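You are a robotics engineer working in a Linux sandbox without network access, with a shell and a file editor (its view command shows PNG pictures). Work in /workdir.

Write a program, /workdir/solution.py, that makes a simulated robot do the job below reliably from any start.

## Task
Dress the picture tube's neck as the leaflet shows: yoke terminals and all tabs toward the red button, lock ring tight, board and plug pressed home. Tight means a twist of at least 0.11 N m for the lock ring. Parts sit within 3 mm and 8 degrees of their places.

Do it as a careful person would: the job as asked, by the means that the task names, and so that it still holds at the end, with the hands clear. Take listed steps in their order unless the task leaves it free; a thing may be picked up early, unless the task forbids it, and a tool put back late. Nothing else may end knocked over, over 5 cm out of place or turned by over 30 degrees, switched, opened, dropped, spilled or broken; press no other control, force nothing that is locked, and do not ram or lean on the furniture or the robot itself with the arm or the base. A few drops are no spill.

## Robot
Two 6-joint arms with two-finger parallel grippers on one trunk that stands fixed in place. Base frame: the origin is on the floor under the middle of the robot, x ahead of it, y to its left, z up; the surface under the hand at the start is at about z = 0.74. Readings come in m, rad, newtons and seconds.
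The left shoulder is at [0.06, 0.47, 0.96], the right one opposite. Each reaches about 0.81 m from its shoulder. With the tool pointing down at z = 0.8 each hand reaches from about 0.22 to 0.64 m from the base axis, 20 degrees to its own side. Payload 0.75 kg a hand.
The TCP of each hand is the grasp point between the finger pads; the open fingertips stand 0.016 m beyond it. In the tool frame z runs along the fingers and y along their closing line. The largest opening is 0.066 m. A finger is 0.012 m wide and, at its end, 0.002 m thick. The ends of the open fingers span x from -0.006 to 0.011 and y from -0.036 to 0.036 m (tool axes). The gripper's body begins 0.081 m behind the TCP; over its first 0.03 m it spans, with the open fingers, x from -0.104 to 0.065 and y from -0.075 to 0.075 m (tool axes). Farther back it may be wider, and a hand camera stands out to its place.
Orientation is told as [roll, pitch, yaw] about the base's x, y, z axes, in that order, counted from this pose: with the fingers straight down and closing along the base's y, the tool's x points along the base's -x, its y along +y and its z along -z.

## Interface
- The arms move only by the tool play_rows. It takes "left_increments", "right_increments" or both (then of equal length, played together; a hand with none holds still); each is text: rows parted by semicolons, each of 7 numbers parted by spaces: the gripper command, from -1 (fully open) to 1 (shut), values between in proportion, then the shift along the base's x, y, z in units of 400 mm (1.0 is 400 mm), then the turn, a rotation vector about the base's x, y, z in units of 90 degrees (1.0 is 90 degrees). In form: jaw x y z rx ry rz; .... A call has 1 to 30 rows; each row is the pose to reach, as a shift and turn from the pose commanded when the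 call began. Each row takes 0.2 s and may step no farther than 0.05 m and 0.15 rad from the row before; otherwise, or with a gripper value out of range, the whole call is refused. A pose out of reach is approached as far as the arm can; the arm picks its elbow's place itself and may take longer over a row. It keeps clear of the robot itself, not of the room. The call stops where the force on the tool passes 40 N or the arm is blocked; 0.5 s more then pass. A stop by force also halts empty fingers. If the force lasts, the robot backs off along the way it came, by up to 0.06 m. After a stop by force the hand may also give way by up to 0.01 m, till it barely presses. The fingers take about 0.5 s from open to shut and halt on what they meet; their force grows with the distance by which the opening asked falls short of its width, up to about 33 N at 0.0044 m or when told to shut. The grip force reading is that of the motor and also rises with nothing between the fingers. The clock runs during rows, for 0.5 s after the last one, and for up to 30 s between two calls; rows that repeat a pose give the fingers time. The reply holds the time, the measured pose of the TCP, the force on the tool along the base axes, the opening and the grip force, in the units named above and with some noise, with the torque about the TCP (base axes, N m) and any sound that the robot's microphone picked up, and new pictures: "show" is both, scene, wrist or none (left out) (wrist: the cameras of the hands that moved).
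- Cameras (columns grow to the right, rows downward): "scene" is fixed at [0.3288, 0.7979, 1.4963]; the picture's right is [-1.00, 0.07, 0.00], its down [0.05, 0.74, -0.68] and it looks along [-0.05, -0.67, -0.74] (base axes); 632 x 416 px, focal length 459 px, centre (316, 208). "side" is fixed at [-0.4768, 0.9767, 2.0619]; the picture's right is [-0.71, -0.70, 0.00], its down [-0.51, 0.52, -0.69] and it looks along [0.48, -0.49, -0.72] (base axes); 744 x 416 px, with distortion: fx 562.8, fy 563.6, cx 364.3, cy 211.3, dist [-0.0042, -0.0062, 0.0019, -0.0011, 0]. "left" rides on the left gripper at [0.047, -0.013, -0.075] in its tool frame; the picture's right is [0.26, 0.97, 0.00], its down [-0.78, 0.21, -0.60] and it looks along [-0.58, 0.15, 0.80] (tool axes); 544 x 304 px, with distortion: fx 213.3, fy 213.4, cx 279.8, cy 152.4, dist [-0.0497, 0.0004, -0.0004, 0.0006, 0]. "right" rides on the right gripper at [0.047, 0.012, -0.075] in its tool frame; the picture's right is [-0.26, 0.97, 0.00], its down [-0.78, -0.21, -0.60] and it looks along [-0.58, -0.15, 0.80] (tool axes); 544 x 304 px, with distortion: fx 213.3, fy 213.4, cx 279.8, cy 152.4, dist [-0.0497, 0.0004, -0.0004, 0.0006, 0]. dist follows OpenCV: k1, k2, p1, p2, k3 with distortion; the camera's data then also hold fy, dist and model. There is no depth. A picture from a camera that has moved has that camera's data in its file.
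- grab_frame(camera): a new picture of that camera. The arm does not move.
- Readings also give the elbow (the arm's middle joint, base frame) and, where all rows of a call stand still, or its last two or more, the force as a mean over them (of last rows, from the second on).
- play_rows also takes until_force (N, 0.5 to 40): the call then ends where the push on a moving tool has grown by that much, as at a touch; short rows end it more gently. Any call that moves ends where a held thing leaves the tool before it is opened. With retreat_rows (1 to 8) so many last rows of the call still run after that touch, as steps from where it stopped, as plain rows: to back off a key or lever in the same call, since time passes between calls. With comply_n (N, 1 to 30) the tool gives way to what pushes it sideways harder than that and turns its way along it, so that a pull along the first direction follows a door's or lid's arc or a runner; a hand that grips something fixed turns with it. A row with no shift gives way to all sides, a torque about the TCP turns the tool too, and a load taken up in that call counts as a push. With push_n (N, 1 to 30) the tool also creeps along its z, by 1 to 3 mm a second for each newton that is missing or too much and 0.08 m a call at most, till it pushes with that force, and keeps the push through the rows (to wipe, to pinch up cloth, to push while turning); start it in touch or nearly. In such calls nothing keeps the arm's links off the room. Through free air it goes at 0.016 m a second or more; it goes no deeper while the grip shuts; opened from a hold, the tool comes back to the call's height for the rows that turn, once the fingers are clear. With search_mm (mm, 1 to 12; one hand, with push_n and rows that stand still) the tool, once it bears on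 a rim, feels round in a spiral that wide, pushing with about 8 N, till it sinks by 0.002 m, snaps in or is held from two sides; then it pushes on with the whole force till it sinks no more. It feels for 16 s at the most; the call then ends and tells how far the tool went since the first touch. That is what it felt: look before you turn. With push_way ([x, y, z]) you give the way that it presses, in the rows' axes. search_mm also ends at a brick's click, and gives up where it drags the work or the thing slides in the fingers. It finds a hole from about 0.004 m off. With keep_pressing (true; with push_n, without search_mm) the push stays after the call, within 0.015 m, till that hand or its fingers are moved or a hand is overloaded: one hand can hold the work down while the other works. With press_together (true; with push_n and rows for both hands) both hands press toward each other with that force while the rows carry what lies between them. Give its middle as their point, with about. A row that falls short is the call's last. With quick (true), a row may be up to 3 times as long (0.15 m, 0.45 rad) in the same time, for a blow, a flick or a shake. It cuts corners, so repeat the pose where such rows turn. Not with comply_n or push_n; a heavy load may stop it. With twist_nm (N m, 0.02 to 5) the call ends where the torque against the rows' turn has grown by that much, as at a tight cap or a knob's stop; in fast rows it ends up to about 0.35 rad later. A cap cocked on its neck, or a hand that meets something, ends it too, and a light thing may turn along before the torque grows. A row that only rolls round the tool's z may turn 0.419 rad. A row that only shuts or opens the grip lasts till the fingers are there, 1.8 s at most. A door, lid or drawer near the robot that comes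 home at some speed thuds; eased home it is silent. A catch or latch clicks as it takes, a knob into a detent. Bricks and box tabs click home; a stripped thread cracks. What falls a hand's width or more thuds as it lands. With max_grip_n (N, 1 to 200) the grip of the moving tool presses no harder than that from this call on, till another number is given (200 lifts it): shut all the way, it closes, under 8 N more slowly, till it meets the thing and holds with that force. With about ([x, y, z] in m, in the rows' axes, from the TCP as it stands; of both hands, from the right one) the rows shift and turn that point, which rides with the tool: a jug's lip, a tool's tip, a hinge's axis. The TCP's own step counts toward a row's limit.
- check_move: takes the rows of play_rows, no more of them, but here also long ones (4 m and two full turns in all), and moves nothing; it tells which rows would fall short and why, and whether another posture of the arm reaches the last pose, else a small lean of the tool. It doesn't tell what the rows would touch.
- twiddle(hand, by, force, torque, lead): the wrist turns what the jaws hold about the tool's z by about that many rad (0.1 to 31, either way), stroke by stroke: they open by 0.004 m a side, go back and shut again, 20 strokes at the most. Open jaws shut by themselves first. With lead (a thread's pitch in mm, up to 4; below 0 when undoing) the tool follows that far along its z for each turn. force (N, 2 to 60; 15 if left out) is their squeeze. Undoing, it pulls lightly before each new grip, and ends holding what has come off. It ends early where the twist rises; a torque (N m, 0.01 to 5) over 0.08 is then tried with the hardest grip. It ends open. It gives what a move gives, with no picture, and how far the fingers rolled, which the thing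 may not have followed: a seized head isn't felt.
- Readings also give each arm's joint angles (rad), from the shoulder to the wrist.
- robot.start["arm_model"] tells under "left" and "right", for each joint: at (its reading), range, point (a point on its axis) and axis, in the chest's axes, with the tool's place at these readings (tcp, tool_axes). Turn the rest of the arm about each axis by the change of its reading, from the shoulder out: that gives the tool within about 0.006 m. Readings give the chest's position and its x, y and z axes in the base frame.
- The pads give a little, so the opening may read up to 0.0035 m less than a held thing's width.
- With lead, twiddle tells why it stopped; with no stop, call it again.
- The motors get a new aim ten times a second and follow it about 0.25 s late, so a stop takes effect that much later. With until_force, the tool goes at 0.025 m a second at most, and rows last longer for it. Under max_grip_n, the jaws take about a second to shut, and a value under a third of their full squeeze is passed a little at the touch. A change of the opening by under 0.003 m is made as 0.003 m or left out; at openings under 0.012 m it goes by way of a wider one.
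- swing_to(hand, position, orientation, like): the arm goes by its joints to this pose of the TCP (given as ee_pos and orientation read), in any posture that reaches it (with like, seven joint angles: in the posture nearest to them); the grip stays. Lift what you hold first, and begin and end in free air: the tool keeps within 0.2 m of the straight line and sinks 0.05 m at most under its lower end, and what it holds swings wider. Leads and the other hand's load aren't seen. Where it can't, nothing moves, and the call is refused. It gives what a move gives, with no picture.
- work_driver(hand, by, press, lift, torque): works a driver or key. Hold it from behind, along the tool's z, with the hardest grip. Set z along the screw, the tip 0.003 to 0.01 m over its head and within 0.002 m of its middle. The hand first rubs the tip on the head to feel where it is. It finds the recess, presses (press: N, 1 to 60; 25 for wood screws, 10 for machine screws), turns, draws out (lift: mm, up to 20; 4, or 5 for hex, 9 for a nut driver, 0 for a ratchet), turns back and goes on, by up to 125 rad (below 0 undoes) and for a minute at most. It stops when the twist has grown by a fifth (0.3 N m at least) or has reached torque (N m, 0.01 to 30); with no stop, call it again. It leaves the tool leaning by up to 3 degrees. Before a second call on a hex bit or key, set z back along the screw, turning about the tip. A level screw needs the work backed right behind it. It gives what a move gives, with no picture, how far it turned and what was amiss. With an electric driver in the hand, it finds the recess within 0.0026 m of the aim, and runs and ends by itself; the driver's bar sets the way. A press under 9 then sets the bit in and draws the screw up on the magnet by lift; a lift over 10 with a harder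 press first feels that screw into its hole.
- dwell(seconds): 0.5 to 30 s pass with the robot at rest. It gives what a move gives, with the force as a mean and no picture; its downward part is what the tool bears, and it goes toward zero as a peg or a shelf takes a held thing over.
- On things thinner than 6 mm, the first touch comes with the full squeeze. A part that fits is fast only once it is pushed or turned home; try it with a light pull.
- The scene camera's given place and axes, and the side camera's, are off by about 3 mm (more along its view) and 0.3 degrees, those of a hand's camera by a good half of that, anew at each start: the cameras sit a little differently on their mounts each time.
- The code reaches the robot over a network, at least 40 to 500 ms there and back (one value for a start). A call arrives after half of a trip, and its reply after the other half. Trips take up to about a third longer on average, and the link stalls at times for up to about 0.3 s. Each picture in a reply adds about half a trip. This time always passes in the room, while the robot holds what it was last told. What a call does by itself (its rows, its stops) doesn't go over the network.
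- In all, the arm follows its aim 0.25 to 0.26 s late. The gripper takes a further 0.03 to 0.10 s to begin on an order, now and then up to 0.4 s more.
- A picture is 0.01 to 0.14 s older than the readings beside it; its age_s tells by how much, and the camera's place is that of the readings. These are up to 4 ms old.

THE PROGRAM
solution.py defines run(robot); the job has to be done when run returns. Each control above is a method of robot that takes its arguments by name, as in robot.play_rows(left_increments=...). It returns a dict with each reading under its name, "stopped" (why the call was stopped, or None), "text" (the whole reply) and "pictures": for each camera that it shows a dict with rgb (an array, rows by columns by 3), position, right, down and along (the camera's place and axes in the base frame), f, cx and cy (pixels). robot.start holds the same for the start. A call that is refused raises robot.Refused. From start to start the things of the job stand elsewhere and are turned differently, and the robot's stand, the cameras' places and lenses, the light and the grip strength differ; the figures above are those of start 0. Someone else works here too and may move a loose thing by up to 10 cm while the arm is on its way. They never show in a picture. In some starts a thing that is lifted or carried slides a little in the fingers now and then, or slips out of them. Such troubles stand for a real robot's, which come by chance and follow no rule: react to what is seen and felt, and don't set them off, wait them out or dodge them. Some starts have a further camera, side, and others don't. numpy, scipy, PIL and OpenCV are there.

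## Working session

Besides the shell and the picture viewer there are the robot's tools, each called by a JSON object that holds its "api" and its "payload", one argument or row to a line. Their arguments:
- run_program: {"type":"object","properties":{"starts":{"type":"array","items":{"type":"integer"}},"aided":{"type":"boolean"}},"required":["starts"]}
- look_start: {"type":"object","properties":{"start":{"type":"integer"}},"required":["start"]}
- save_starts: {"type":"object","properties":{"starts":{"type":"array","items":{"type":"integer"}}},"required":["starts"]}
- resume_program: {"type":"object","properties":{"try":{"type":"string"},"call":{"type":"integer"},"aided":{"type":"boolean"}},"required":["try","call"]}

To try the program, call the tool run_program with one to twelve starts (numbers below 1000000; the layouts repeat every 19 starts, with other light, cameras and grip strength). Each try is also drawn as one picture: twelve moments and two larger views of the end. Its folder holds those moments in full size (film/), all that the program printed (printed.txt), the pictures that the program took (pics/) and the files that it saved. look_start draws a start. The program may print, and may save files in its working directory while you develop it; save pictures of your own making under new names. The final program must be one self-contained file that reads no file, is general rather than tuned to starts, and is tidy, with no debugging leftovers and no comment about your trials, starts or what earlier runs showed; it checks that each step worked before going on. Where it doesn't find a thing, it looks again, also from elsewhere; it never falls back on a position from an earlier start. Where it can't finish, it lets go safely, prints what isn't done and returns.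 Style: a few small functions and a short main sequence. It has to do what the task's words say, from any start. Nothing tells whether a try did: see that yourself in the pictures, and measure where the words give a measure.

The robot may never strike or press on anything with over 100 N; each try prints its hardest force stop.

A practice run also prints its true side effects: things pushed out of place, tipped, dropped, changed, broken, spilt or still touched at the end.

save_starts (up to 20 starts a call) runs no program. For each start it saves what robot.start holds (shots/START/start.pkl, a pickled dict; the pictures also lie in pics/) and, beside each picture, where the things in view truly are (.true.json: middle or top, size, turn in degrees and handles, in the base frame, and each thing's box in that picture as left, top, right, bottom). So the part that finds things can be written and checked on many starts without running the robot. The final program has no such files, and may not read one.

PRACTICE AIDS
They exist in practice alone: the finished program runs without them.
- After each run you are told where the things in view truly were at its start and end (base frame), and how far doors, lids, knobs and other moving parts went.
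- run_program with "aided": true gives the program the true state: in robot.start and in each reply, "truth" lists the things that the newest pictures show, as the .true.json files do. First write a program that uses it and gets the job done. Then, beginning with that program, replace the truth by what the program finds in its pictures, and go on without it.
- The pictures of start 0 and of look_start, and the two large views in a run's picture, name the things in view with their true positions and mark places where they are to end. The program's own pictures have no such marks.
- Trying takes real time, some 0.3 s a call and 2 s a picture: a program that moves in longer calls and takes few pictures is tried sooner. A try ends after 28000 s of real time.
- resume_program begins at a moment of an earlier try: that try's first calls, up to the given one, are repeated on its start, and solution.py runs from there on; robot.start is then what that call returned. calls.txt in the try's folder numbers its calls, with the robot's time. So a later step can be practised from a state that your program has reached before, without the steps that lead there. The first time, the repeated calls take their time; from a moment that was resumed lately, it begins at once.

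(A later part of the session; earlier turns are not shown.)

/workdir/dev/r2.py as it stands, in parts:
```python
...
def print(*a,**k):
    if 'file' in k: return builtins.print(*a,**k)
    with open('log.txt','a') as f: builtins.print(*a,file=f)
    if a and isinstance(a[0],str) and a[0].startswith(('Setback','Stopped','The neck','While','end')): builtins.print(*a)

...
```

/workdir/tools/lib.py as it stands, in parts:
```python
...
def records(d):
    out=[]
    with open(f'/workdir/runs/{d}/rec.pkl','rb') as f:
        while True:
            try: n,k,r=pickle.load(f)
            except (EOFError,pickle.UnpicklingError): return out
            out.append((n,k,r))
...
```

{"api": "run_program", "payload": {
  "starts": [123,116,127,111,112,113],
  "aided": true
}}

```text
start 123: the program ran to its end; ended at 1831 s after 963 calls; force stops 0; side effects: none; picture: runs/052_start123/film.png
truly, at the start (base frame, m): rubber cushion middle [0.285, 0.16, 0.759], turned -90.0 degrees; deflection yoke middle [0.369, 0.166, 0.791], turned 81.0 degrees; magnet ring middle [0.365, -0.31, 0.758], turned -90.0 degrees; magnet ring middle [0.29, 0.24, 0.758], turned 90.0 degrees; spacer ring middle [0.37, 0.315, 0.757], turned -90.0 degrees; magnet ring middle [0.28, -0.235, 0.758], turned -90.0 degrees; magnet ring middle [0.28, 0.315, 0.758], turned -90.0 degrees; spacer ring middle [0.285, -0.16, 0.757], turned -90.0 degrees; magnet ring middle [0.29, -0.31, 0.758], turned 90.0 degrees; magnet ring middle [0.365, -0.235, 0.758], turned -90.0 degrees; lock ring middle [0.257, -0.051, 0.754], turned -167.0 degrees; neck board middle [0.454, -0.212, 0.76], turned 73.0 degrees; spark gap plug middle [0.331, -0.366, 0.751], turned 0.0 degrees; picture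 tube middle [0.375, 0.0, 0.841], turned -90.0 degrees; tube job board middle [0.44, 0.0, 0.752], turned -90.0 degrees; tube leaflet middle [0.601, 0.0, 0.881], turned -90.0 degrees
truly, at the end (base frame, m): rubber cushion middle [0.376, 0.0, 0.821], turned -152.0 degrees; deflection yoke middle [0.372, 0.0, 0.867], turned -91.0 degrees; magnet ring middle [0.369, 0.0, 0.864], turned -91.0 degrees; magnet ring middle [0.369, -0.001, 0.868], turned -90.0 degrees; spacer ring middle [0.374, 0.0, 0.882], turned -171.0 degrees; magnet ring middle [0.369, 0.0, 0.875], turned -92.0 degrees; magnet ring middle [0.369, 0.0, 0.879], turned -92.0 degrees; spacer ring middle [0.375, 0.0, 0.871], turned 106.0 degrees; magnet ring middle [0.369, 0.001, 0.89], turned -94.0 degrees; magnet ring middle [0.369, -0.001, 0.886], turned -93.0 degrees; lock ring middle [0.374, 0.0, 0.898], turned 40.0 degrees; neck board middle [0.483, -0.057, 0.761], turned 92.0 degrees; spark gap plug middle [0.331, -0.366, 0.751], turned 0.0 degrees; pocket torch middle [0.285, -0.685, 0.787], turned -86.0 degrees; valve carton middle [0.215, -0.685, 0.778], turned -86.0 degrees
Setback: the right arm was stopped: stopped (right hand): the held thing left the tool; the commanded pose is now the measured one.
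Setback: no way is found to bring the board to the neck.
Setback: no way is found to bring the board to the neck.
Setback: no way is found to bring the board to the neck.
Setback: no way is found to bring the board to the neck.
Setback: no way is found to bring the board to the neck.
Setback: no way is found to bring the board to the neck.
Setback: no way is found to bring the board to the neck.
Setback: no way is found to bring the board to the neck.
Setback: no way is found to bring the board to the neck.
Stopped: the board could not be fitted. Not done: board, plug.
end cpu 330 clock 1567 calls 963 wall 1448

start 116: the program ran to its end; ended at 1670 s after 932 calls; force stops 0; side effects: none; picture: runs/052_start116/film.png
truly, at the start (base frame, m): rubber cushion middle [0.285, 0.26, 0.759], turned -90.0 degrees; deflection yoke middle [0.466, 0.405, 0.791], turned -176.0 degrees; magnet ring middle [0.365, -0.21, 0.758], turned -90.0 degrees; magnet ring middle [0.29, 0.34, 0.758], turned 90.0 degrees; spacer ring middle [0.37, 0.415, 0.757], turned -90.0 degrees; magnet ring middle [0.28, -0.135, 0.758], turned -90.0 degrees; magnet ring middle [0.28, 0.415, 0.758], turned -90.0 degrees; spacer ring middle [0.285, -0.06, 0.757], turned -90.0 degrees; magnet ring middle [0.29, -0.21, 0.758], turned 90.0 degrees; magnet ring middle [0.365, -0.135, 0.758], turned -90.0 degrees; lock ring middle [0.419, -0.043, 0.754], turned -99.0 degrees; neck board middle [0.431, -0.109, 0.76], turned -86.0 degrees; spark gap plug middle [0.293, -0.273, 0.746], turned 99.0 degrees; picture tube middle [0.375, 0.1, 0.841], turned -90.0 degrees; tube job board middle [0.44, 0.1, 0.752], turned -90.0 degrees; tube leaflet middle [0.601, 0.1, 0.881],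 turned -90.0 degrees
truly, at the end (base frame, m): rubber cushion middle [0.375, 0.101, 0.821], turned -45.0 degrees; deflection yoke middle [0.372, 0.101, 0.867], turned -87.0 degrees; magnet ring middle [0.37, 0.101, 0.868], turned -88.0 degrees; magnet ring middle [0.369, 0.1, 0.864], turned -88.0 degrees; spacer ring middle [0.374, 0.101, 0.871], turned 91.0 degrees; magnet ring middle [0.369, 0.101, 0.879], turned -88.0 degrees; magnet ring middle [0.368, 0.101, 0.875], turned -86.0 degrees; spacer ring middle [0.374, 0.101, 0.882], turned 94.0 degrees; magnet ring middle [0.369, 0.101, 0.89], turned -88.0 degrees; magnet ring middle [0.369, 0.101, 0.886], turned -88.0 degrees; lock ring middle [0.375, 0.101, 0.898], turned 69.0 degrees; neck board middle [0.375, 0.101, 0.935], turned -90.0 degrees; spark gap plug middle [0.227, 0.226, 0.754], turned 129.0 degrees; pocket torch middle [0.285, -0.585, 0.787], turned -86.0 degrees; valve carton middle [0.215, -0.585, 0.778], turned -86.0 degrees; screen cloth middle [0.493, -0.686, 0.76], its own corners [[0.377, -0.641, 0.741], [0.424, -0.76, 0.741], [0.558, -0.703, 0.741], [0.505, -0.585, 0.741]], 20% lying open
Setback: the cushion has slipped out of the fingers.
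Setback: a move of the right arm was refused: row 1 steps farther than a row can; nothing moved.
Setback: a move of the right arm was refused: row 1 steps farther than a row can; nothing moved.
Setback: a move of the right arm was refused: row 1 steps farther than a row can; nothing moved.
Setback: a move of the right arm was refused: row 1 steps farther than a row can; nothing moved.
Setback: a move of the right arm was refused: row 1 steps farther than a row can; nothing moved.
Setback: the plug is not seen to sit right.
Setback: no way is found to bring the plug to the neck.
Setback: no way is found to bring the plug to the neck.
Setback: no way is found to bring the plug to the neck.
Setback: no way is found to bring the plug to the neck.
Stopped: the plug could not be fitted. Not done: plug.
end cpu 251 clock 1670 calls 932 wall 1519

start 127: the program ran to its end; ended at 1520 s after 767 calls; force stops 0; side effects: none; picture: runs/052_start127/film.png
truly, at the start (base frame, m): rubber cushion middle [0.285, 0.16, 0.759], turned -90.0 degrees; deflection yoke middle [0.443, 0.318, 0.791], turned -173.0 degrees; magnet ring middle [0.365, -0.31, 0.758], turned -90.0 degrees; magnet ring middle [0.29, 0.24, 0.758], turned 90.0 degrees; spacer ring middle [0.37, 0.315, 0.757], turned -90.0 degrees; magnet ring middle [0.28, -0.235, 0.758], turned -90.0 degrees; magnet ring middle [0.28, 0.315, 0.758], turned -90.0 degrees; spacer ring middle [0.285, -0.16, 0.757], turned -90.0 degrees; magnet ring middle [0.29, -0.31, 0.758], turned 90.0 degrees; magnet ring middle [0.365, -0.235, 0.758], turned -90.0 degrees; lock ring middle [0.254, -0.098, 0.754], turned 118.0 degrees; neck board middle [0.438, -0.168, 0.76], turned 153.0 degrees; spark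 gap plug middle [0.475, -0.359, 0.754], turned -176.0 degrees; picture tube middle [0.375, 0.0, 0.841], turned -90.0 degrees; tube job board middle [0.44, 0.0, 0.752], turned -90.0 degrees; tube leaflet middle [0.601, 0.0, 0.881], turned -90.0 degrees
truly, at the end (base frame, m): rubber cushion middle [0.374, 0.0, 0.821], turned 90.0 degrees; deflection yoke middle [0.373, -0.001, 0.867], turned -89.0 degrees; magnet ring middle [0.37, -0.001, 0.868], turned -90.0 degrees; magnet ring middle [0.369, 0.0, 0.864], turned -89.0 degrees; spacer ring middle [0.376, -0.001, 0.882], turned 90.0 degrees; magnet ring middle [0.37, -0.001, 0.879], turned -90.0 degrees; magnet ring middle [0.371, -0.001, 0.875], turned -91.0 degrees; spacer ring middle [0.375, -0.001, 0.871], turned 91.0 degrees; magnet ring middle [0.37, -0.001, 0.89], turned -91.0 degrees; magnet ring middle [0.37, -0.001, 0.886], turned -91.0 degrees; lock ring middle [0.375, -0.001, 0.898], turned -78.0 degrees; neck board middle [0.375, 0.0, 0.935], turned -90.0 degrees; spark gap plug middle [0.375, 0.0, 0.952], turned 90.0 degrees; pocket torch middle [0.285, -0.685, 0.787], turned -86.0 degrees; valve carton middle [0.215, -0.685, 0.778], turned -86.0 degrees
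The neck is dressed.
end cpu 152 clock 1368 calls 767 wall 1166

start 111: the program ran to its end; ended at 1287 s after 757 calls; force stops 0; side effects: none; picture: runs/052_start111/film.png
truly, at the start (base frame, m): rubber cushion middle [0.285, 0.16, 0.759], turned -90.0 degrees; deflection yoke middle [0.442, 0.261, 0.791], turned -11.0 degrees; magnet ring middle [0.365, -0.31, 0.758], turned -90.0 degrees; magnet ring middle [0.29, 0.24, 0.758], turned 90.0 degrees; spacer ring middle [0.37, 0.315, 0.757], turned -90.0 degrees; magnet ring middle [0.28, -0.235, 0.758], turned -90.0 degrees; magnet ring middle [0.28, 0.315, 0.758], turned -90.0 degrees; spacer ring middle [0.285, -0.16, 0.757], turned -90.0 degrees; magnet ring middle [0.29, -0.31, 0.758], turned 90.0 degrees; magnet ring middle [0.365, -0.235, 0.758], turned -90.0 degrees; lock ring middle [0.37, -0.16, 0.754], turned -90.0 degrees; neck board middle [0.459, -0.202, 0.76], turned 159.0 degrees; spark gap plug middle [0.34, -0.38, 0.746], turned -165.0 degrees; picture tube middle [0.375, 0.0, 0.841], turned -90.0 degrees; tube job board middle [0.44, 0.0, 0.752], turned -90.0 degrees; tube leaflet middle [0.601, 0.0, 0.881], turned -90.0 degrees
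truly, at the end (base frame, m): rubber cushion middle [0.376, 0.0, 0.821], turned -47.0 degrees; deflection yoke middle [0.372, -0.001, 0.867], turned -91.0 degrees; magnet ring middle [0.37, -0.001, 0.864], turned -91.0 degrees; magnet ring middle [0.37, -0.001, 0.868], turned -91.0 degrees; spacer ring middle [0.376, 0.0, 0.882], turned 29.0 degrees; magnet ring middle [0.37, -0.001, 0.875], turned -92.0 degrees; magnet ring middle [0.371, -0.001, 0.879], turned -91.0 degrees; spacer ring middle [0.376, -0.001, 0.871], turned 88.0 degrees; magnet ring middle [0.37, 0.0, 0.89], turned -91.0 degrees; magnet ring middle [0.37, 0.0, 0.886], turned -91.0 degrees; lock ring middle [0.375, -0.001, 0.898], turned -108.0 degrees; neck board middle [0.375, 0.0, 0.935], turned -90.0 degrees; spark gap plug middle [0.375, 0.0, 0.951], turned 90.0 degrees; pocket torch middle [0.285, -0.685, 0.787], turned -86.0 degrees; valve carton middle [0.215, -0.685, 0.778], turned -86.0 degrees
Setback: the yoke is not where it was.
The neck is dressed.
end cpu 166 clock 690 calls 757 wall 1132

start 112: the program ran to its end; ended at 1746 s after 878 calls; force stops 0; side effects: none; picture: runs/052_start112/film.png
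truly, at the start (base frame, m): rubber cushion middle [0.335, 0.31, 0.759], turned -90.0 degrees; deflection yoke middle [0.441, 0.365, 0.791], turned -92.0 degrees; magnet ring middle [0.415, -0.16, 0.758], turned -90.0 degrees; magnet ring middle [0.34, 0.39, 0.758], turned 90.0 degrees; spacer ring middle [0.42, 0.465, 0.757], turned -90.0 degrees; magnet ring middle [0.33, -0.085, 0.758], turned -90.0 degrees; magnet ring middle [0.33, 0.465, 0.758], turned -90.0 degrees; spacer ring middle [0.335, -0.01, 0.757], turned -90.0 degrees; magnet ring middle [0.34, -0.16, 0.758], turned 90.0 degrees; magnet ring middle [0.415, -0.085, 0.758], turned -90.0 degrees; lock ring middle [0.433, -0.019, 0.754], turned -109.0 degrees; neck board middle [0.505, -0.03, 0.76], turned -90.0 degrees; spark gap plug middle [0.471, -0.181, 0.754], turned 49.0 degrees; picture tube middle [0.425, 0.15, 0.841], turned -90.0 degrees; tube job board middle [0.49, 0.15, 0.752], turned -90.0 degrees; tube leaflet middle [0.651, 0.15, 0.881], turned -90.0 degrees
truly, at the end (base frame, m): rubber cushion middle [0.426, 0.15, 0.821], turned -136.0 degrees; deflection yoke middle [0.423, 0.149, 0.867], turned -88.0 degrees; magnet ring middle [0.42, 0.149, 0.868], turned -88.0 degrees; magnet ring middle [0.42, 0.148, 0.864], turned -88.0 degrees; spacer ring middle [0.425, 0.149, 0.871], turned 92.0 degrees; magnet ring middle [0.42, 0.15, 0.879], turned -88.0 degrees; magnet ring middle [0.42, 0.149, 0.875], turned -88.0 degrees; spacer ring middle [0.424, 0.15, 0.882], turned 91.0 degrees; magnet ring middle [0.419, 0.149, 0.89], turned -89.0 degrees; magnet ring middle [0.419, 0.149, 0.886], turned -88.0 degrees; lock ring middle [0.425, 0.149, 0.898], turned 113.0 degrees; neck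 board middle [0.425, 0.15, 0.935], turned -90.0 degrees; spark gap plug middle [0.425, 0.15, 0.951], turned 90.0 degrees; pocket torch middle [0.335, -0.535, 0.787], turned -86.0 degrees; valve carton middle [0.265, -0.535, 0.778], turned -86.0 degrees; screen cloth middle [0.543, -0.636, 0.76], its own corners [[0.427, -0.591, 0.741], [0.474, -0.71, 0.741], [0.608, -0.653, 0.741], [0.555, -0.535, 0.741]], 20% lying open
Setback: the left arm was stopped: stopped (left hand): the held thing left the tool; the commanded pose is now the measured one.
The neck is dressed.
end cpu 251 clock 1746 calls 878 wall 1362

start 113: the program ran to its end; ended at 1580 s after 807 calls; force stops 0; side effects: none; picture: runs/052_start113/film.png
truly, at the start (base frame, m): rubber cushion middle [0.285, 0.16, 0.759], turned -90.0 degrees; deflection yoke middle [0.402, 0.202, 0.791], turned 55.0 degrees; magnet ring middle [0.365, -0.31, 0.758], turned -90.0 degrees; magnet ring middle [0.29, 0.24, 0.758], turned 90.0 degrees; spacer ring middle [0.37, 0.315, 0.757], turned -90.0 degrees; magnet ring middle [0.28, -0.235, 0.758], turned -90.0 degrees; magnet ring middle [0.28, 0.315, 0.758], turned -90.0 degrees; spacer ring middle [0.285, -0.16, 0.757], turned -90.0 degrees; magnet ring middle [0.29, -0.31, 0.758], turned 90.0 degrees; magnet ring middle [0.365, -0.235, 0.758], turned -90.0 degrees; lock ring middle [0.393, -0.163, 0.754], turned 165.0 degrees; neck board middle [0.455, -0.18, 0.76], turned -90.0 degrees; spark gap plug middle [0.268, -0.285, 0.758], turned -156.0 degrees; picture tube middle [0.375, 0.0, 0.841], turned -90.0 degrees; tube job board middle [0.44, 0.0, 0.752], turned -90.0 degrees; tube leaflet middle [0.601, 0.0, 0.881],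 turned -90.0 degrees
truly, at the end (base frame, m): rubber cushion middle [0.375, -0.001, 0.821], turned 103.0 degrees; deflection yoke middle [0.373, 0.0, 0.867], turned -90.0 degrees; magnet ring middle [0.37, 0.0, 0.864], turned -91.0 degrees; magnet ring middle [0.37, 0.0, 0.868], turned -91.0 degrees; spacer ring middle [0.375, 0.0, 0.882], turned 28.0 degrees; magnet ring middle [0.37, 0.0, 0.879], turned -91.0 degrees; magnet ring middle [0.37, 0.0, 0.875], turned -91.0 degrees; spacer ring middle [0.375, 0.0, 0.871], turned 89.0 degrees; magnet ring middle [0.37, 0.0, 0.89], turned -92.0 degrees; magnet ring middle [0.37, 0.0, 0.886], turned -92.0 degrees; lock ring middle [0.375, 0.0, 0.898], turned -169.0 degrees; neck board middle [0.375, 0.0, 0.935], turned -90.0 degrees; spark gap plug middle [0.375, 0.0, 0.952], turned 90.0 degrees; pocket torch middle [0.285, -0.685, 0.787], turned -86.0 degrees; valve carton middle [0.215, -0.685, 0.778], turned -86.0 degrees
Setback: the lock ring is not where it was.
Setback: no way is found to bring the plug to the neck.
Setback: no way is found to bring the plug to the neck.
Setback: no way is found to bring the plug to the neck.
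The neck is dressed.
end cpu 264 clock 709 calls 807 wall 1321
```

```bash
cd /workdir; sed -n '/checkpoint.*board/,$p' runs/052_start123/log.txt | cut -c1-220 | head -70
```

```text
== checkpoint 706 board cpu 115
   lost board 4.32548499284291e-17
   found board 0.49 [ 433.73 -139.99  748.  ] -19.99999999999775
board right cost 0.01 lean 8 True [ 0.76  0.79  1.3  -0.13  1.17  2.49] cpu 118 1272.1
   mark [-0.16  0.23 -0.18  0.47  0.48  0.18] False 0.75
   mark [-0.08  0.22 -0.21  0.47  0.08  0.34] True 0.69
   width 0.0115 0.012 29.0 [-0.25  0.15  0.24 -0.12 -0.14 -0.31]
   grip [0.77] 1 0.77 [ 0.78 -0.51  2.76 -0.16  0.01  1.37] 0.0115
  [734] STOP swing_to stopped (right hand): the held thing left the tool; the commanded pose is now the measured one
  [734] text: heard: thud
Setback: the right arm was stopped: stopped (right hand): the held thing left the tool; the commanded pose is now the measured one.
   found board 0.37 [484.21 -51.67 748.  ] -1.0721683195903575e-14
   pads [np.float64(0.04), np.float64(0.01)]
   examined board [485.03 -53.77 774.25] slant 179 [np.float64(0.66), np.float64(0.83)]
   direct inf ferry inf 48 230.363940813
Setback: no way is found to bring the board to the neck.
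   lost board 0.1125006744484387
   found board 0.37 [484.58 -53.36 748.  ] -3.8206305659869825e-16
   direct inf ferry inf 48 235.696030387
Setback: no way is found to bring the board to the neck.
   shifted board 12.619104307354515
   shifted board 12.167988030067601
   pads [np.float64(-0.03), np.float64(-0.02)]
   examined board [488.04 -53.64 742.09] slant 7 [np.float64(0.7), np.float64(0.57), np.float64(0.65)]
   direct inf ferry inf 48 253.237575707
Setback: no way is found to bring the board to the neck.
   pads [np.float64(0.02), np.float64(0.03)]
   examined board [485.54 -53.82 773.85] slant 179 [np.float64(0.88), np.float64(0.6), np.float64(0.78)]
   direct inf ferry inf 48 267.915208108
Setback: no way is found to bring the board to the neck.
   lost board 0.11068207349658057
   found board 0.38 [484.58 -52.94 748.  ] 1.3697242361138327e-14
   direct inf ferry inf 48 273.366240684
Setback: no way is found to bring the board to the neck.
   pads [np.float64(0.03), np.float64(0.05)]
   examined board [485.51 -53.88 773.5 ] slant 179 [np.float64(0.89), np.float64(0.88)]
   direct inf ferry inf 48 288.583171393
Setback: no way is found to bring the board to the neck.
   lost board 0.12424468066004901
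   found board 0.4 [483.68 -52.94 748.  ] -79.9999999999835
   direct inf ferry inf 48 293.336926595
Setback: no way is found to bring the board to the neck.
   pads [np.float64(-0.01), np.float64(0.15)]
   examined board [484.81 -53.02 745.87] slant 4 [np.float64(0.51), np.float64(0.59)]
   direct inf ferry inf 48 308.214746474
Setback: no way is found to bring the board to the neck.
   pads [np.float64(-0.05), np.float64(0.02)]
   examined board [485.58 -53.93 773.59] slant 179 [np.float64(0.89), np.float64(0.78)]
   direct inf ferry inf 48 328.944498822
Setback: no way is found to bring the board to the neck.
Stopped: the board could not be fitted. Not done: board, plug.
end cpu 330 clock 1567 calls 963 wall 1448
```

```bash
cd /workdir; sed -n '/checkpoint.*cushion/,/checkpoint.*yoke/p;/checkpoint.*plug/,$p' runs/052_start116/log.txt | cut -c1-220 | head -120
```

```text
== checkpoint 59 cushion cpu 50
cushion left cost 0.51 lean 40 True [ 0.4   0.56  2.05  0.65  1.05 -2.63] cpu 56 124.4
   mark [ 0.    0.12 -0.31  0.23  0.41 -0.  ] True 0.67
   mark [ 0.01  0.16  0.03  0.03 -0.03 -0.  ] True 0.66
   width 0.0473 0.055 1.3 [-0.08  0.23 -0.07  0.19  0.1   0.38]
   cushion [0.65] [ 0.  0.  0. -0.  0. -0.]
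  [79] text: heard: thud
   cushion [0.05] [-10.79  -4.05   0.     0.     0.    -0.  ]
Setback: the cushion has slipped out of the fingers.
   shoulder 64 0.0
== checkpoint 86 yoke cpu 59
== checkpoint 645 plug cpu 133
plug right cost 1.73 lean 68 False [ 0.59  0.52  2.    0.21  0.97 -2.88] cpu 134 1150.1
   mark [-0.1   0.08  0.03  0.24 -0.5   0.29] True 0.92
   mark [-0.03  0.14  0.02  0.59 -0.03  0.01] True 0.8
   width 0.0188 0.02 28.8 [ 1.19  0.07 -3.42  0.28  0.32  0.19]
   grip [0.9] 1 0.9 [-0.41  0.05  0.47  0.01  0.   -0.13] 0.0188
   grip [0.61 0.   0.   0.76] 4 0.76 [-2.51  0.14  3.02 -0.08 -0.23  0.41] 0.0188
   miss [-0.71 -0.5  -2.19  0.26  0.4   0.13] shift [-0.04  0.25 -0.01]
   grip [0.65 0.   0.   0.83] 4 0.83 [-1.11 -0.32  3.77  0.03 -0.16  0.04] 0.0188
   miss [-0.15 -0.8   0.87  0.06  0.47  0.12] shift [0.15 0.4  0.01]
   miss [ 0.36 -0.47  0.08  0.1  -0.02 -0.17] shift [0.13 0.35 0.07]
  [672] STOP play_rows stopped in row 3 (right hand): it sank and bears again, or is held from two sides; the commanded pose is now the measured one
  [672] text: the right tool went since the first touch: [-0.0099, 0.0019, -0.009]
   entered [-8.74  2.56 -5.66  1.72 -3.49  1.45] share 0.0 tipped 0.0 [-0.1, -1.1, -0.2]
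   grip [0.71] 1 0.71 [ 3.97 -0.26  0.44  0.1   0.16  0.02] 0.0188
   miss [ 0.5  -1.13  0.36  0.02  0.1  -0.17] shift [0.05 0.91 0.21]
   miss [ 0.78  0.33  0.1  -0.17 -0.22 -0.18] shift [-0.08  0.43 -0.03]
  [687] STOP play_rows stopped in row 3 (right hand): it sank and bears again, or is held from two sides; the commanded pose is now the measured one
  [687] text: the right tool went since the first touch: [-0.0029, 0.0024, -0.011]
   entered [ -1.78   4.33 -17.49   1.03  -2.15   0.91] share 0.29 tipped 0.1 [1.2, 3.6, -0.6]
   press 8 [-0.6, 0.7, 7.3] [-0.12  0.01 -0.48] False
   press 12 [-1.7, -5.4, 10.2] [ 0.34 -0.06 -1.53] False
   press 16 [-1.2, 2.7, 13.1] [ 0.67 -0.15 -1.11] False
   press 20 [-2.3, -3.3, 14.5] [ 0.91 -0.38 -1.2 ] False
   press 24 [-2.3, -7.1, 16.8] [ 0.16  0.07 -1.67] False
   press 28 [-2.3, -7.8, 18.9] [ 0.46 -0.   -2.07] False
REFUSED play_rows row 1 steps farther than a row can; nothing moved
Setback: a move of the right arm was refused: row 1 steps farther than a row can; nothing moved.
REFUSED play_rows row 1 steps farther than a row can; nothing moved
REFUSED play_rows row 1 steps farther than a row can; nothing moved
REFUSED play_rows row 1 steps farther than a row can; nothing moved
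REFUSED play_rows row 1 steps farther than a row can; nothing moved
REFUSED play_rows row 1 steps farther than a row can; nothing moved
REFUSED play_rows row 1 steps farther than a row can; nothing moved
REFUSED play_rows row 1 steps farther than a row can; nothing moved
REFUSED play_rows row 1 steps farther than a row can; nothing moved
REFUSED play_rows row 1 steps farther than a row can; nothing moved
   grip [0.47 0.55 0.   0.52 0.45] 5 0.55 [ 6.81 -0.04 -1.37 -0.03  0.15  0.8 ] 0.0188
   miss [ 3.53  0.1   2.47  0.66  0.1  -0.34] shift [0.17 0.2  0.16]
   grip [0.78] 1 0.78 [ 3.08  0.32 -0.66  0.01  0.24  1.08] 0.0188
   miss [ 1.8   0.62 -0.48  0.73 -0.13 -0.27] shift [-0.16  0.23  0.34]
   miss [-0.23 -0.62 -0.48 -0.2  -0.01  0.16] shift [0.35 0.34 0.12]
  [716] text: the right tool went since the first touch: [-0.0006, -0.0023, -0.0005]
   entered [ -0.32  -1.39 -14.     2.47  -2.48   0.04] share 0.88 tipped 0.2 [-0.3, -3.3, 0.1]
   press 8 [0.1, -2.6, 7.2] [ 0.43 -0.23 -0.57] False
   press 12 [0.2, 7.0, 11.5] [ 0.46 -0.14 -1.11] False
   press 16 [-1.9, -8.2, 13.0] [-0.17  0.29 -1.52] False
   press 20 [-2.5, -9.2, 14.3] [-0.05  0.43 -0.76] False
   press 24 [-2.7, -7.2, 16.4] [ 0.23  0.32 -1.06] False
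   press 28 [-2.5, -2.8, 19.0] [ 0.45  0.22 -1.47] False
REFUSED play_rows row 1 steps farther than a row can; nothing moved
Setback: a move of the right arm was refused: row 1 steps farther than a row can; nothing moved.
REFUSED play_rows row 1 steps farther than a row can; nothing moved
REFUSED play_rows row 1 steps farther than a row can; nothing moved
REFUSED play_rows row 1 steps farther than a row can; nothing moved
REFUSED play_rows row 1 steps farther than a row can; nothing moved
REFUSED play_rows row 1 steps farther than a row can; nothing moved
REFUSED play_rows row 1 steps farther than a row can; nothing moved
REFUSED play_rows row 1 steps farther than a row can; nothing moved
REFUSED play_rows row 1 steps farther than a row can; nothing moved
REFUSED play_rows row 1 steps farther than a row can; nothing moved
   grip [0.81] 1 0.81 [ 0.51  0.05 -1.49  0.16  0.14  0.71] 0.0188
   miss [ 0.26  0.14  0.9   0.86 -0.13 -0.06] shift [0.02 0.17 0.13]
   miss [-0.02 -1.08  0.53  0.29  0.1  -0.31] shift [-0.08  0.18  0.3 ]
   miss [ 0.03 -0.39  0.04  0.01 -0.08 -0.12] shift [ 0.32  0.45 -0.04]
  [745] text: the right tool went since the first touch: [-0.0007, -0.0009, -0.0009]
   entered [ -0.04  -0.08 -14.34   1.8   -2.81   0.98] share 0.88 tipped 0.2 [-0.6, 0.6, 1.2]
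   press 8 [-0.2, 5.7, 8.9] [ 0.56  0.35 -0.41] False
   press 12 [1.1, 5.9, 10.4] [ 0.33  0.33 -0.46] False
   press 16 [-2.5, -10.0, 12.8] [ 0.86  0.39 -0.75] False
   press 20 [-0.8, 3.5, 16.3] [ 0.93  0.2  -1.04] False
   press 24 [-0.8, 3.2, 17.7] [ 0.    0.73 -1.15] False
   press 28 [-3.2, -9.7, 19.6] [ 0.34  0.65 -1.17] False
REFUSED play_rows row 1 steps farther than a row can; nothing moved
Setback: a move of the right arm was refused: row 1 steps farther than a row can; nothing moved.
REFUSED play_rows row 1 steps farther than a row can; nothing moved
REFUSED play_rows row 1 steps farther than a row can; nothing moved
REFUSED play_rows row 1 steps farther than a row can; nothing moved
REFUSED play_rows row 1 steps farther than a row can; nothing moved
REFUSED play_rows row 1 steps farther than a row can; nothing moved
REFUSED play_rows row 1 steps farther than a row can; nothing moved
REFUSED play_rows row 1 steps farther than a row can; nothing moved
REFUSED play_rows row 1 steps farther than a row can; nothing moved
REFUSED play_rows row 1 steps farther than a row can; nothing moved
   grip [0.83] 1 0.83 [ 0.6   0.15 -1.78  0.03  0.07  0.35] 0.0188
   miss [-0.23 -0.48 -0.07  0.47 -0.03 -0.18] shift [-0.05  0.36  0.2 ]
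   miss [-0.68 -0.52  1.57  0.36 -0.11 -0.19] shift [0.68 0.88 0.42]
   miss [ 0.59  0.57  0.4   0.25 -0.07  0.15] shift [0.11 0.34 0.14]
  [774] text: the right tool went since the first touch: [-0.0005, -0.0008, -0.0006]
   entered [  0.24   0.83 -14.31   2.32  -2.28   0.32] share 0.88 tipped 0.3 [1.3, 3.1, -0.3]
   press 8 [-0.8, -0.6, 7.8] [ 0.93  0.24 -0.25] False
   press 12 [-1.2, -6.9, 9.7] [ 0.29  0.33 -1.13] False
   press 16 [-1.5, -7.9, 12.2] [ 0.59  0.51 -1.05] False
   press 20 [-0.6, 6.8, 14.3] [ 0.3   0.65 -0.59] False
   press 24 [-2.2, -7.8, 16.3] [ 0.81  0.53 -0.51] False
   press 28 [-1.8, -8.6, 17.0] [ 0.91  0.3  -0.66] False
REFUSED play_rows row 1 steps farther than a row can; nothing moved
Setback: a move of the right arm was refused: row 1 steps farther than a row can; nothing moved.
REFUSED play_rows row 1 steps farther than a row can; nothing moved
REFUSED play_rows row 1 steps farther than a row can; nothing moved
REFUSED play_rows row 1 steps farther than a row can; nothing moved
REFUSED play_rows row 1 steps farther than a row can; nothing moved
REFUSED play_rows row 1 steps farther than a row can; nothing moved
REFUSED play_rows row 1 steps farther than a row can; nothing moved
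REFUSED play_rows row 1 steps farther than a row can; nothing moved
REFUSED play_rows row 1 steps farther than a row can; nothing moved
REFUSED play_rows row 1 steps farther than a row can; nothing moved
   grip [0.79] 1 0.79 [ 0.64  0.17 -1.47  0.1   0.05 -0.14] 0.0188
   miss [-0.32 -0.42 -1.47 -0.17  0.09 -0.02] shift [0.34 0.26 0.11]
```

```bash
cd /workdir; grep -B12 -A25 "Setback: the left" runs/052_start112/log.txt | cut -c1-220; echo; sed -n '/checkpoint.*plug/,$p' runs/052_start113/log.txt | cut -c1-220 | head -60
```

```text
   mark [ 0.11  0.09 -0.33  0.14 -0.19  0.07] True 0.81
   width 0.0191 0.02 33.0 [ 1.55 -0.59  0.29  0.3   0.11  0.06]
   grip [0.79] 1 0.79 [ 0.17 -0.05 -0.9  -0.32 -1.42 -0.02] 0.0191
   pads [np.float64(-0.35), np.float64(1.3)]
   examined board [272.49  48.99 748.72] slant 1 [np.float64(0.78), np.float64(0.64), np.float64(0.76)]
board left cost 0.03 lean 8 True [ 1.07  0.67  1.54  0.11  0.98 -1.66] cpu 206 1358.1
   mark [-0.03 -0.04  0.09 -0.02  0.22 -0.04] True 0.78
   mark [-0.06 -0.21 -0.58 -0.43  0.22  0.04] True 0.75
   width 0.0112 0.012 33.1 [ 0.27 -0.58  0.01  0.13  0.13  0.32]
   grip [0.8] 1 0.8 [ 0.31  0.52 -0.1   0.17 -0.02 -0.47] 0.0112
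  [753] STOP swing_to stopped (left hand): the held thing left the tool; the commanded pose is now the measured one
  [753] text: heard: thud
Setback: the left arm was stopped: stopped (left hand): the held thing left the tool; the commanded pose is now the measured one.
   found board 0.48 [330.38  69.66 748.  ] -79.9999999999835
   pads [np.float64(-0.39), np.float64(1.29)]
   examined board [337.58  70.51 754.86] slant 45 [np.float64(0.72), np.float64(0.74), np.float64(0.65)]
board left cost 0.72 lean 24 False [ 1.15  0.65  1.63 -0.53  0.86  1.63] cpu 224 1503.4
   mark [ 0.07 -0.15  0.08 -0.22  0.09 -0.06] False 0.77
   mark [ 0.19 -0.18  0.1  -0.46 -0.02 -0.05] False 0.83
   width 0.0114 0.012 32.7 [ 0.13  0.    0.76 -0.2   0.08 -0.13]
   grip [0.91] 1 0.91 [ 0.13  0.17 -0.48 -0.03 -0.48 -0.07] 0.0114
   grip [0.92] 1 0.92 [ 0.12  0.01 -0.25 -0.01 -0.04 -0.29] 0.0114
   miss [ 1.01 -0.42 -1.23 -0.36 -0.18  0.1 ] shift [-0.21 -0.49  0.07]
   miss [ 1.3  -0.3  -0.47  0.03 -0.12 -0.1 ] shift [-0.04 -0.45  0.07]
   miss [-0.43 -0.21  0.17 -0.06  0.21 -0.11] shift [-0.1  -0.46  0.07]
   entered [ 0.6  -0.54 -7.81 -0.36 -0.24  0.08] share 0.95 tipped 0.3 [-2.4, 1.6, -2.9]
   down [-0.02  0.31  2.3   0.    0.04 -0.07] -16.3 [-2.3, 1.1, -0.3]
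   press 8 [1.3, 0.1, 10.4] [-0.27 -0.08 -2.21] False
   press 12 [-2.7, 1.9, 10.5] [ 0.44  0.22 -2.55] False
   press 16 [-0.5, 1.5, 13.9] [-0.02  0.51 -3.21] False
   press 20 [-1.2, 1.2, 16.7] [-0.15  0.21 -3.07] False
  [797] text: heard: snap
   press 24 [0.2, 0.7, 17.0] [-0.19  0.81 -4.49] True
== checkpoint 803 plug cpu 227
   direct inf ferry 0.9166666666666667 48 231.876788887
plug right cost 0.92 lean 75 False [ 0.52  0.86  1.23  0.23  1.2  -2.06] cpu 232 1456.0
   mark [ 0.35 -0.01  0.01 -0.13 -1.02  0.64] True 0.96
   mark [-0.01  0.01 -0.04  0.13 -0.03  0.07] True 0.84

== checkpoint 737 plug cpu 136
   examined plug [ 263.76 -295.87  755.2 ] slant 93 [np.float64(0.78), np.float64(0.91), np.float64(0.89)]
   direct inf ferry inf 48 164.558358989
Setback: no way is found to bring the plug to the neck.
   examined plug [ 263.75 -295.81  754.88] slant 92 [np.float64(0.76), np.float64(0.93), np.float64(0.85)]
   direct inf ferry inf 48 193.273743693
Setback: no way is found to bring the plug to the neck.
   examined plug [ 263.76 -295.85  754.77] slant 93 [np.float64(0.77), np.float64(0.93), np.float64(0.86)]
   direct inf ferry inf 48 219.483311789
Setback: no way is found to bring the plug to the neck.
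   examined plug [ 263.75 -295.72  754.9 ] slant 92 [np.float64(0.79), np.float64(0.89), np.float64(0.86)]
   direct 4.0730992405695226 ferry 5.336283837678884 48 246.12859677
plug right cost 4.07 lean 90 False [ 0.75  0.22  2.44 -0.08  0.43  2.07] cpu 246 1474.3
   mark [-0.31  0.   -0.18 -0.17  0.76 -0.37] True 0.81
   mark [ 0.78  0.17 -0.08 -0.11 -2.12  3.28] True 0.81
   width 0.0189 0.02 26.0 [ 0.56 -1.15 -0.24  0.26  0.04  0.11]
   grip [0.71] 1 0.71 [-0.51  0.21  0.85 -0.1   0.39 -0.49] 0.0189
REFUSED swing_to it found no way there; nothing moved
   grip [0.69 0.07 0.   0.89] 4 0.89 [-1.27 -0.78  3.66 -0.    0.2   0.97] 0.0189
   miss [-0.98  0.43 -0.14  1.45  0.47 -0.21] shift [ 0.66  0.14 -0.57]
   miss [-0.85  0.42 -0.45  0.23  0.2   0.06] shift [0.62 0.14 0.1 ]
   miss [-0.17 -0.57  1.22  0.21 -0.18 -0.14] shift [0.81 0.11 0.01]
  [796] STOP play_rows stopped in row 3 (right hand): it sank and bears again, or is held from two sides; the commanded pose is now the measured one
  [796] text: the right tool went since the first touch: [-0.0004, -0.0015, -0.0082]
  [796] text: heard: snap
   entered [-0.86 -0.11 -9.14  2.05 -2.96  0.29] share 0.94 tipped 0.2 [-0.4, -4.2, -0.5]
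The neck is dressed.
end cpu 264 clock 709 calls 807 wall 1321
```

```bash
cd /workdir/tools; cat tr.py j.py pic.py y10.py; sed -n '/checkpoint.*plug/,$p' ../runs/052_start116/log.txt | cut -c1-220 | tail -n +108 | grep -v REFUSED
```

```text
"""tr.py run first last key...: truth of things at each picture"""
from lib import *
d,a,b=sys.argv[1],int(sys.argv[2]),int(sys.argv[3]); K=sys.argv[4:]
first=int(open(f'/workdir/runs/{d}/first.txt').read()) if os.path.exists(f'/workdir/runs/{d}/first.txt') else 0
for i,(n,k,r) in enumerate(records(d),first):
    if a<=i<=b:
        if isinstance(r,str): print(i,n,'REFUSED',r); continue
        T=r.get('truth') or []; T=T['things'] if isinstance(T,dict) else T
        arm='left' if 'left' in str(k.get('hand',''))+str(k.get('camera',''))+' '.join(k) else 'right'
        rows=k.get(arm+'_increments','').count(';')+1
        print(i,n[:5],arm[0],rows if n=='play_rows' else '',r.get(arm+'_ee_pos'),r.get(arm+'_force'),r.get(arm+'_gripper_width'),[(t['name'][:4],t['centre'],t['yaw'],t['tilt']) for t in T if any(x in t['name'] for x in K)],r.get('stopped') or '',r.get('heard') or '')
"""j.py run first last: joints and clock of each call"""
from lib import *
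d,a,b=sys.argv[1],int(sys.argv[2]),int(sys.argv[3])
first=int(open(f'/workdir/runs/{d}/first.txt').read()) if os.path.exists(f'/workdir/runs/{d}/first.txt') else 0
for i,(n,k,r) in enumerate(records(d),first):
    if a<=i<=b:
        if isinstance(r,str): print(i,n,'REFUSED',r,np.round(k.get('like',0),2)); continue
        if n=='grab_frame': print(i,'grab',k); continue
        arm='left' if 'left' in str(k.get('hand',''))+' '.join(k) else 'right'
        print(i,n[:5],arm[0],r['clock'],r[arm+'_ee_pos'],np.array(r[arm+'_joint angles'])[JOINTS],np.round(k['like'],2)[JOINTS] if 'like' in k else k[arm+'_increments'].count(';')+1,r[arm+'_force'],r[arm+'_gripper_width'],(r.get('stopped') or '')[:60],r.get('heard') or '')
"""pic.py run cols scale [l,t,r,b] call...: the pictures of these calls (or a-b), turned by 180 degrees"""
from lib import *
a=sys.argv[1:]; d=a[0]; cols=int(a[1]); s=float(a[2]); a=a[3:]; crop=None
if ',' in a[0]: crop=list(map(int,a[0].split(','))); a=a[1:]
want=[i for x in a for i in (range(int(x.split('-')[0]),int(x.split('-')[1])+1) if '-' in x else [int(x)])]
first=int(open(f'/workdir/runs/{d}/first.txt').read()) if os.path.exists(f'/workdir/runs/{d}/first.txt') else 0
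ims=[]
for i,(n,k,r) in enumerate(records(d),first):
    if i in want and not isinstance(r,str):
        for c,p in decoded(r)['pictures'].items():
            im=p['rgb'] if c in('scene','side') else p['rgb'][::-1,::-1]
            im=cv2.resize(im,(544,304))
            if crop: im=im[crop[1]:crop[3],crop[0]:crop[2]]
            im=(255*(im/255)**.75).astype(np.uint8)
            ims.append(label(cv2.resize(im,None,fx=s,fy=s,interpolation=cv2.INTER_CUBIC),f'{i} {c}'))
sheet(ims,cols)
from lib import *
import lib
d,cp,calls=sys.argv[1],int(sys.argv[2]),list(map(int,sys.argv[3:]))
b=replay_from(d,cp); R=records(d); arm=[a for a in b.arms if a.held][0]; ims=[]
for n in calls:
    arm.read(decoded(R[n-1][2])); b.robot.n=n-1; v=arm.look(); oth=b.scenery(v)[:-1]
    T=R[n][2]['truth']; T=T['things'] if isinstance(T,dict) else T; p,t=true_near(T,arm.held,arm.pose@arm.grip)
    print(n,'true centre in tool',(inverse(arm.pose)@[*t['centre'],1])[:3]*1e3,'believed',spot(arm.grip@frame(4*MM*Z))*1e3,t['tilt'],slant(arm.pose@arm.grip)/DEG)
    ims.append(label(overlay(v,[(HELD_SHAPES[arm.held],inverse(arm.eye)@arm.grip,oth)],400,50),str(n)))
    s,g=grip_seen(b,v,SLIP,(5,3,2,2)); print(s,offset(PADS,g@inverse(arm.grip)@PADS)*[1e3,1e3,1e3,57,57,57]); ims.append(overlay(v,[(HELD_SHAPES[arm.held],inverse(arm.eye)@g,oth)],400,50))
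sheet(ims,4)
px=v.project(apply(inverse(arm.eye)@arm.grip,np.array([[6,0,z] for z in range(-2,19,2)])*MM)); rgb,_=v.sample(px[None]); a,b_,l=tones(rgb[0]); print(np.column_stack([rgb[0],np.arctan2(b_,a)/DEG,np.hypot(a,b_),l]))
px=v.project(apply(inverse(arm.eye)@arm.grip,np.array([[-6,0,z] for z in range(-2,19,2)])*MM)); rgb,_=v.sample(px[None]); a,b_,l=tones(rgb[0]); print(np.column_stack([rgb[0],np.arctan2(b_,a)/DEG,np.hypot(a,b_),l]))
   grip [0.79] 1 0.79 [ 0.64  0.17 -1.47  0.1   0.05 -0.14] 0.0188
   miss [-0.32 -0.42 -1.47 -0.17  0.09 -0.02] shift [0.34 0.26 0.11]
   miss [-0.23 -0.49 -0.41 -0.22 -0.09  0.12] shift [0.27 0.41 0.09]
  [799] text: the right tool went since the first touch: [-0.0006, -0.0011, -0.0007]
   entered [ -0.38  -0.25 -14.23   2.08  -2.69   0.46] share 0.88 tipped 0.2 [-1.7, -1.3, 0.0]
   press 8 [-0.3, -0.8, 7.2] [0.69 0.09 0.01] False
   press 12 [-1.7, -6.9, 10.2] [ 0.55  0.2  -0.75] False
   press 16 [-1.9, -7.8, 12.1] [ 0.91 -0.11 -1.35] False
   press 20 [-2.5, -9.2, 14.2] [ 0.26  0.36 -0.7 ] False
   press 24 [-1.3, -8.1, 17.2] [ 0.53  0.27 -1.11] False
   press 28 [-0.8, 6.0, 18.9] [ 0.63  0.33 -0.69] False
Setback: a move of the right arm was refused: row 1 steps farther than a row can; nothing moved.
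   grip [0.78] 1 0.78 [ 0.47  0.24 -1.4   0.02  0.09 -0.21] 0.0188
   miss [ 0.15 -0.7   1.27  0.06  0.01 -0.14] shift [0.14 0.38 0.37]
   miss [ 0.23  0.76 -0.48  0.08  0.01  0.28] shift [0.23 0.37 0.1 ]
  [824] text: the right tool went since the first touch: [-0.0005, -0.0008, -0.0007]
   entered [  0.34   0.27 -11.99   2.47  -2.42   0.02] share 0.89 tipped 0.4 [-3.0, -9.8, -0.6]
   press 8 [-0.7, 1.2, 7.2] [-0.2  -0.09 -3.05] False
   press 12 [-0.2, 3.2, 9.7] [ 0.17 -0.08 -2.8 ] False
   press 16 [-0.2, -2.2, 11.1] [ 0.46 -0.04 -2.33] False
   press 20 [-0.5, -4.1, 12.6] [ 0.42 -0.15 -3.94] False
   press 24 [0.6, 1.5, 16.0] [ 0.74 -0.03 -3.5 ] False
   press 28 [1.0, 7.4, 17.2] [ 0.97 -0.45 -4.23] False
  [834] text: heard: thud
   seated [0. 0. 0.] tilt 0.2 spin -0.0 []
   seated [0. 0. 0.] tilt 0.2 spin -0.0 []
   seated [0. 0. 0.] tilt 0.2 spin -0.0 []
   seated [0. 0. 0.] tilt 0.2 spin -0.0 []
   seated [0. 0. 0.] tilt 0.2 spin -0.0 []
   seated [0. 0. 0.] tilt 0.2 spin 0.0 []
Setback: the plug is not seen to sit right.
   examined plug [351.6  109.56 989.14] slant 135 []
   found plug 0.48 [217.79 231.92 754.  ] -60.00111554526821
   turned plug 0.57 100.000000000025
   examined plug [225.5  229.42 754.36] slant 88 [np.float64(0.7), np.float64(0.9)]
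   direct inf ferry inf 48 185.44929873
Setback: no way is found to bring the plug to the neck.
   examined plug [225.62 229.46 754.67] slant 89 [np.float64(0.74), np.float64(0.9)]
   direct inf ferry inf 48 208.091492434
Setback: no way is found to bring the plug to the neck.
   examined plug [225.28 229.62 753.81] slant 89 [np.float64(0.72), np.float64(0.93)]
   direct inf ferry inf 48 226.931953818
Setback: no way is found to bring the plug to the neck.
   examined plug [225.65 229.24 754.58] slant 89 [np.float64(0.58), np.float64(0.9)]
   direct inf ferry inf 48 250.748750601
Setback: no way is found to bring the plug to the neck.
Stopped: the plug could not be fitted. Not done: plug.
end cpu 251 clock 1670 calls 932 wall 1519
```

```bash
cd /workdir/tools; cat > t1.py <<'E'
from lib import *
d,a,b=sys.argv[1],int(sys.argv[2]),int(sys.argv[3]); keys=sys.argv[4:]
for i,(n,k,r) in enumerate(records(d)):
    if a<=i<=b and isinstance(r,dict):
        T=r.get('truth') or []; T=T['things'] if isinstance(T,dict) else T
        s=[(t['name'][-5:],t['centre'],t['yaw'],t['tilt']) for t in T if any(x in t['name'] for x in keys)]
        arm='left' if 'left' in str(k)[:30] else 'right'
        print(i,n[:5],arm[0],r['clock'],r[arm+'_ee_pos'],r[arm+'_gripper_width'],r.get('heard') or '',s if n=='grab_frame' or os.environ.get('ALL') else '')
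E
python3 t1.py 052_start116 655 722 plug board
```

```text
655 play_ r 1164.9 [0.3017, -0.2688, 0.7654] 0.0342  
656 play_ r 1166.3 [0.3017, -0.2687, 0.7653] 0.0339  
657 play_ r 1167.7 [0.3017, -0.2688, 0.7653] 0.0339  
658 play_ r 1168.7 [0.3017, -0.2688, 0.7654] 0.0342  
659 play_ r 1170.1 [0.3019, -0.2688, 0.7655] 0.0188  
660 play_ r 1172.9 [0.3129, -0.2685, 0.8066] 0.0188  Traceback (most recent call last):
  File "/workdir/tools/t1.py", line 8, in <module>
    print(i,n[:5],arm[0],r['clock'],r[arm+'_ee_pos'],r[arm+'_gripper_width'],r.get('heard') or '',s if n=='grab_frame' or os.environ.get('ALL') else '')
                         ~^^^^^^^^^
KeyError: 'clock'
```

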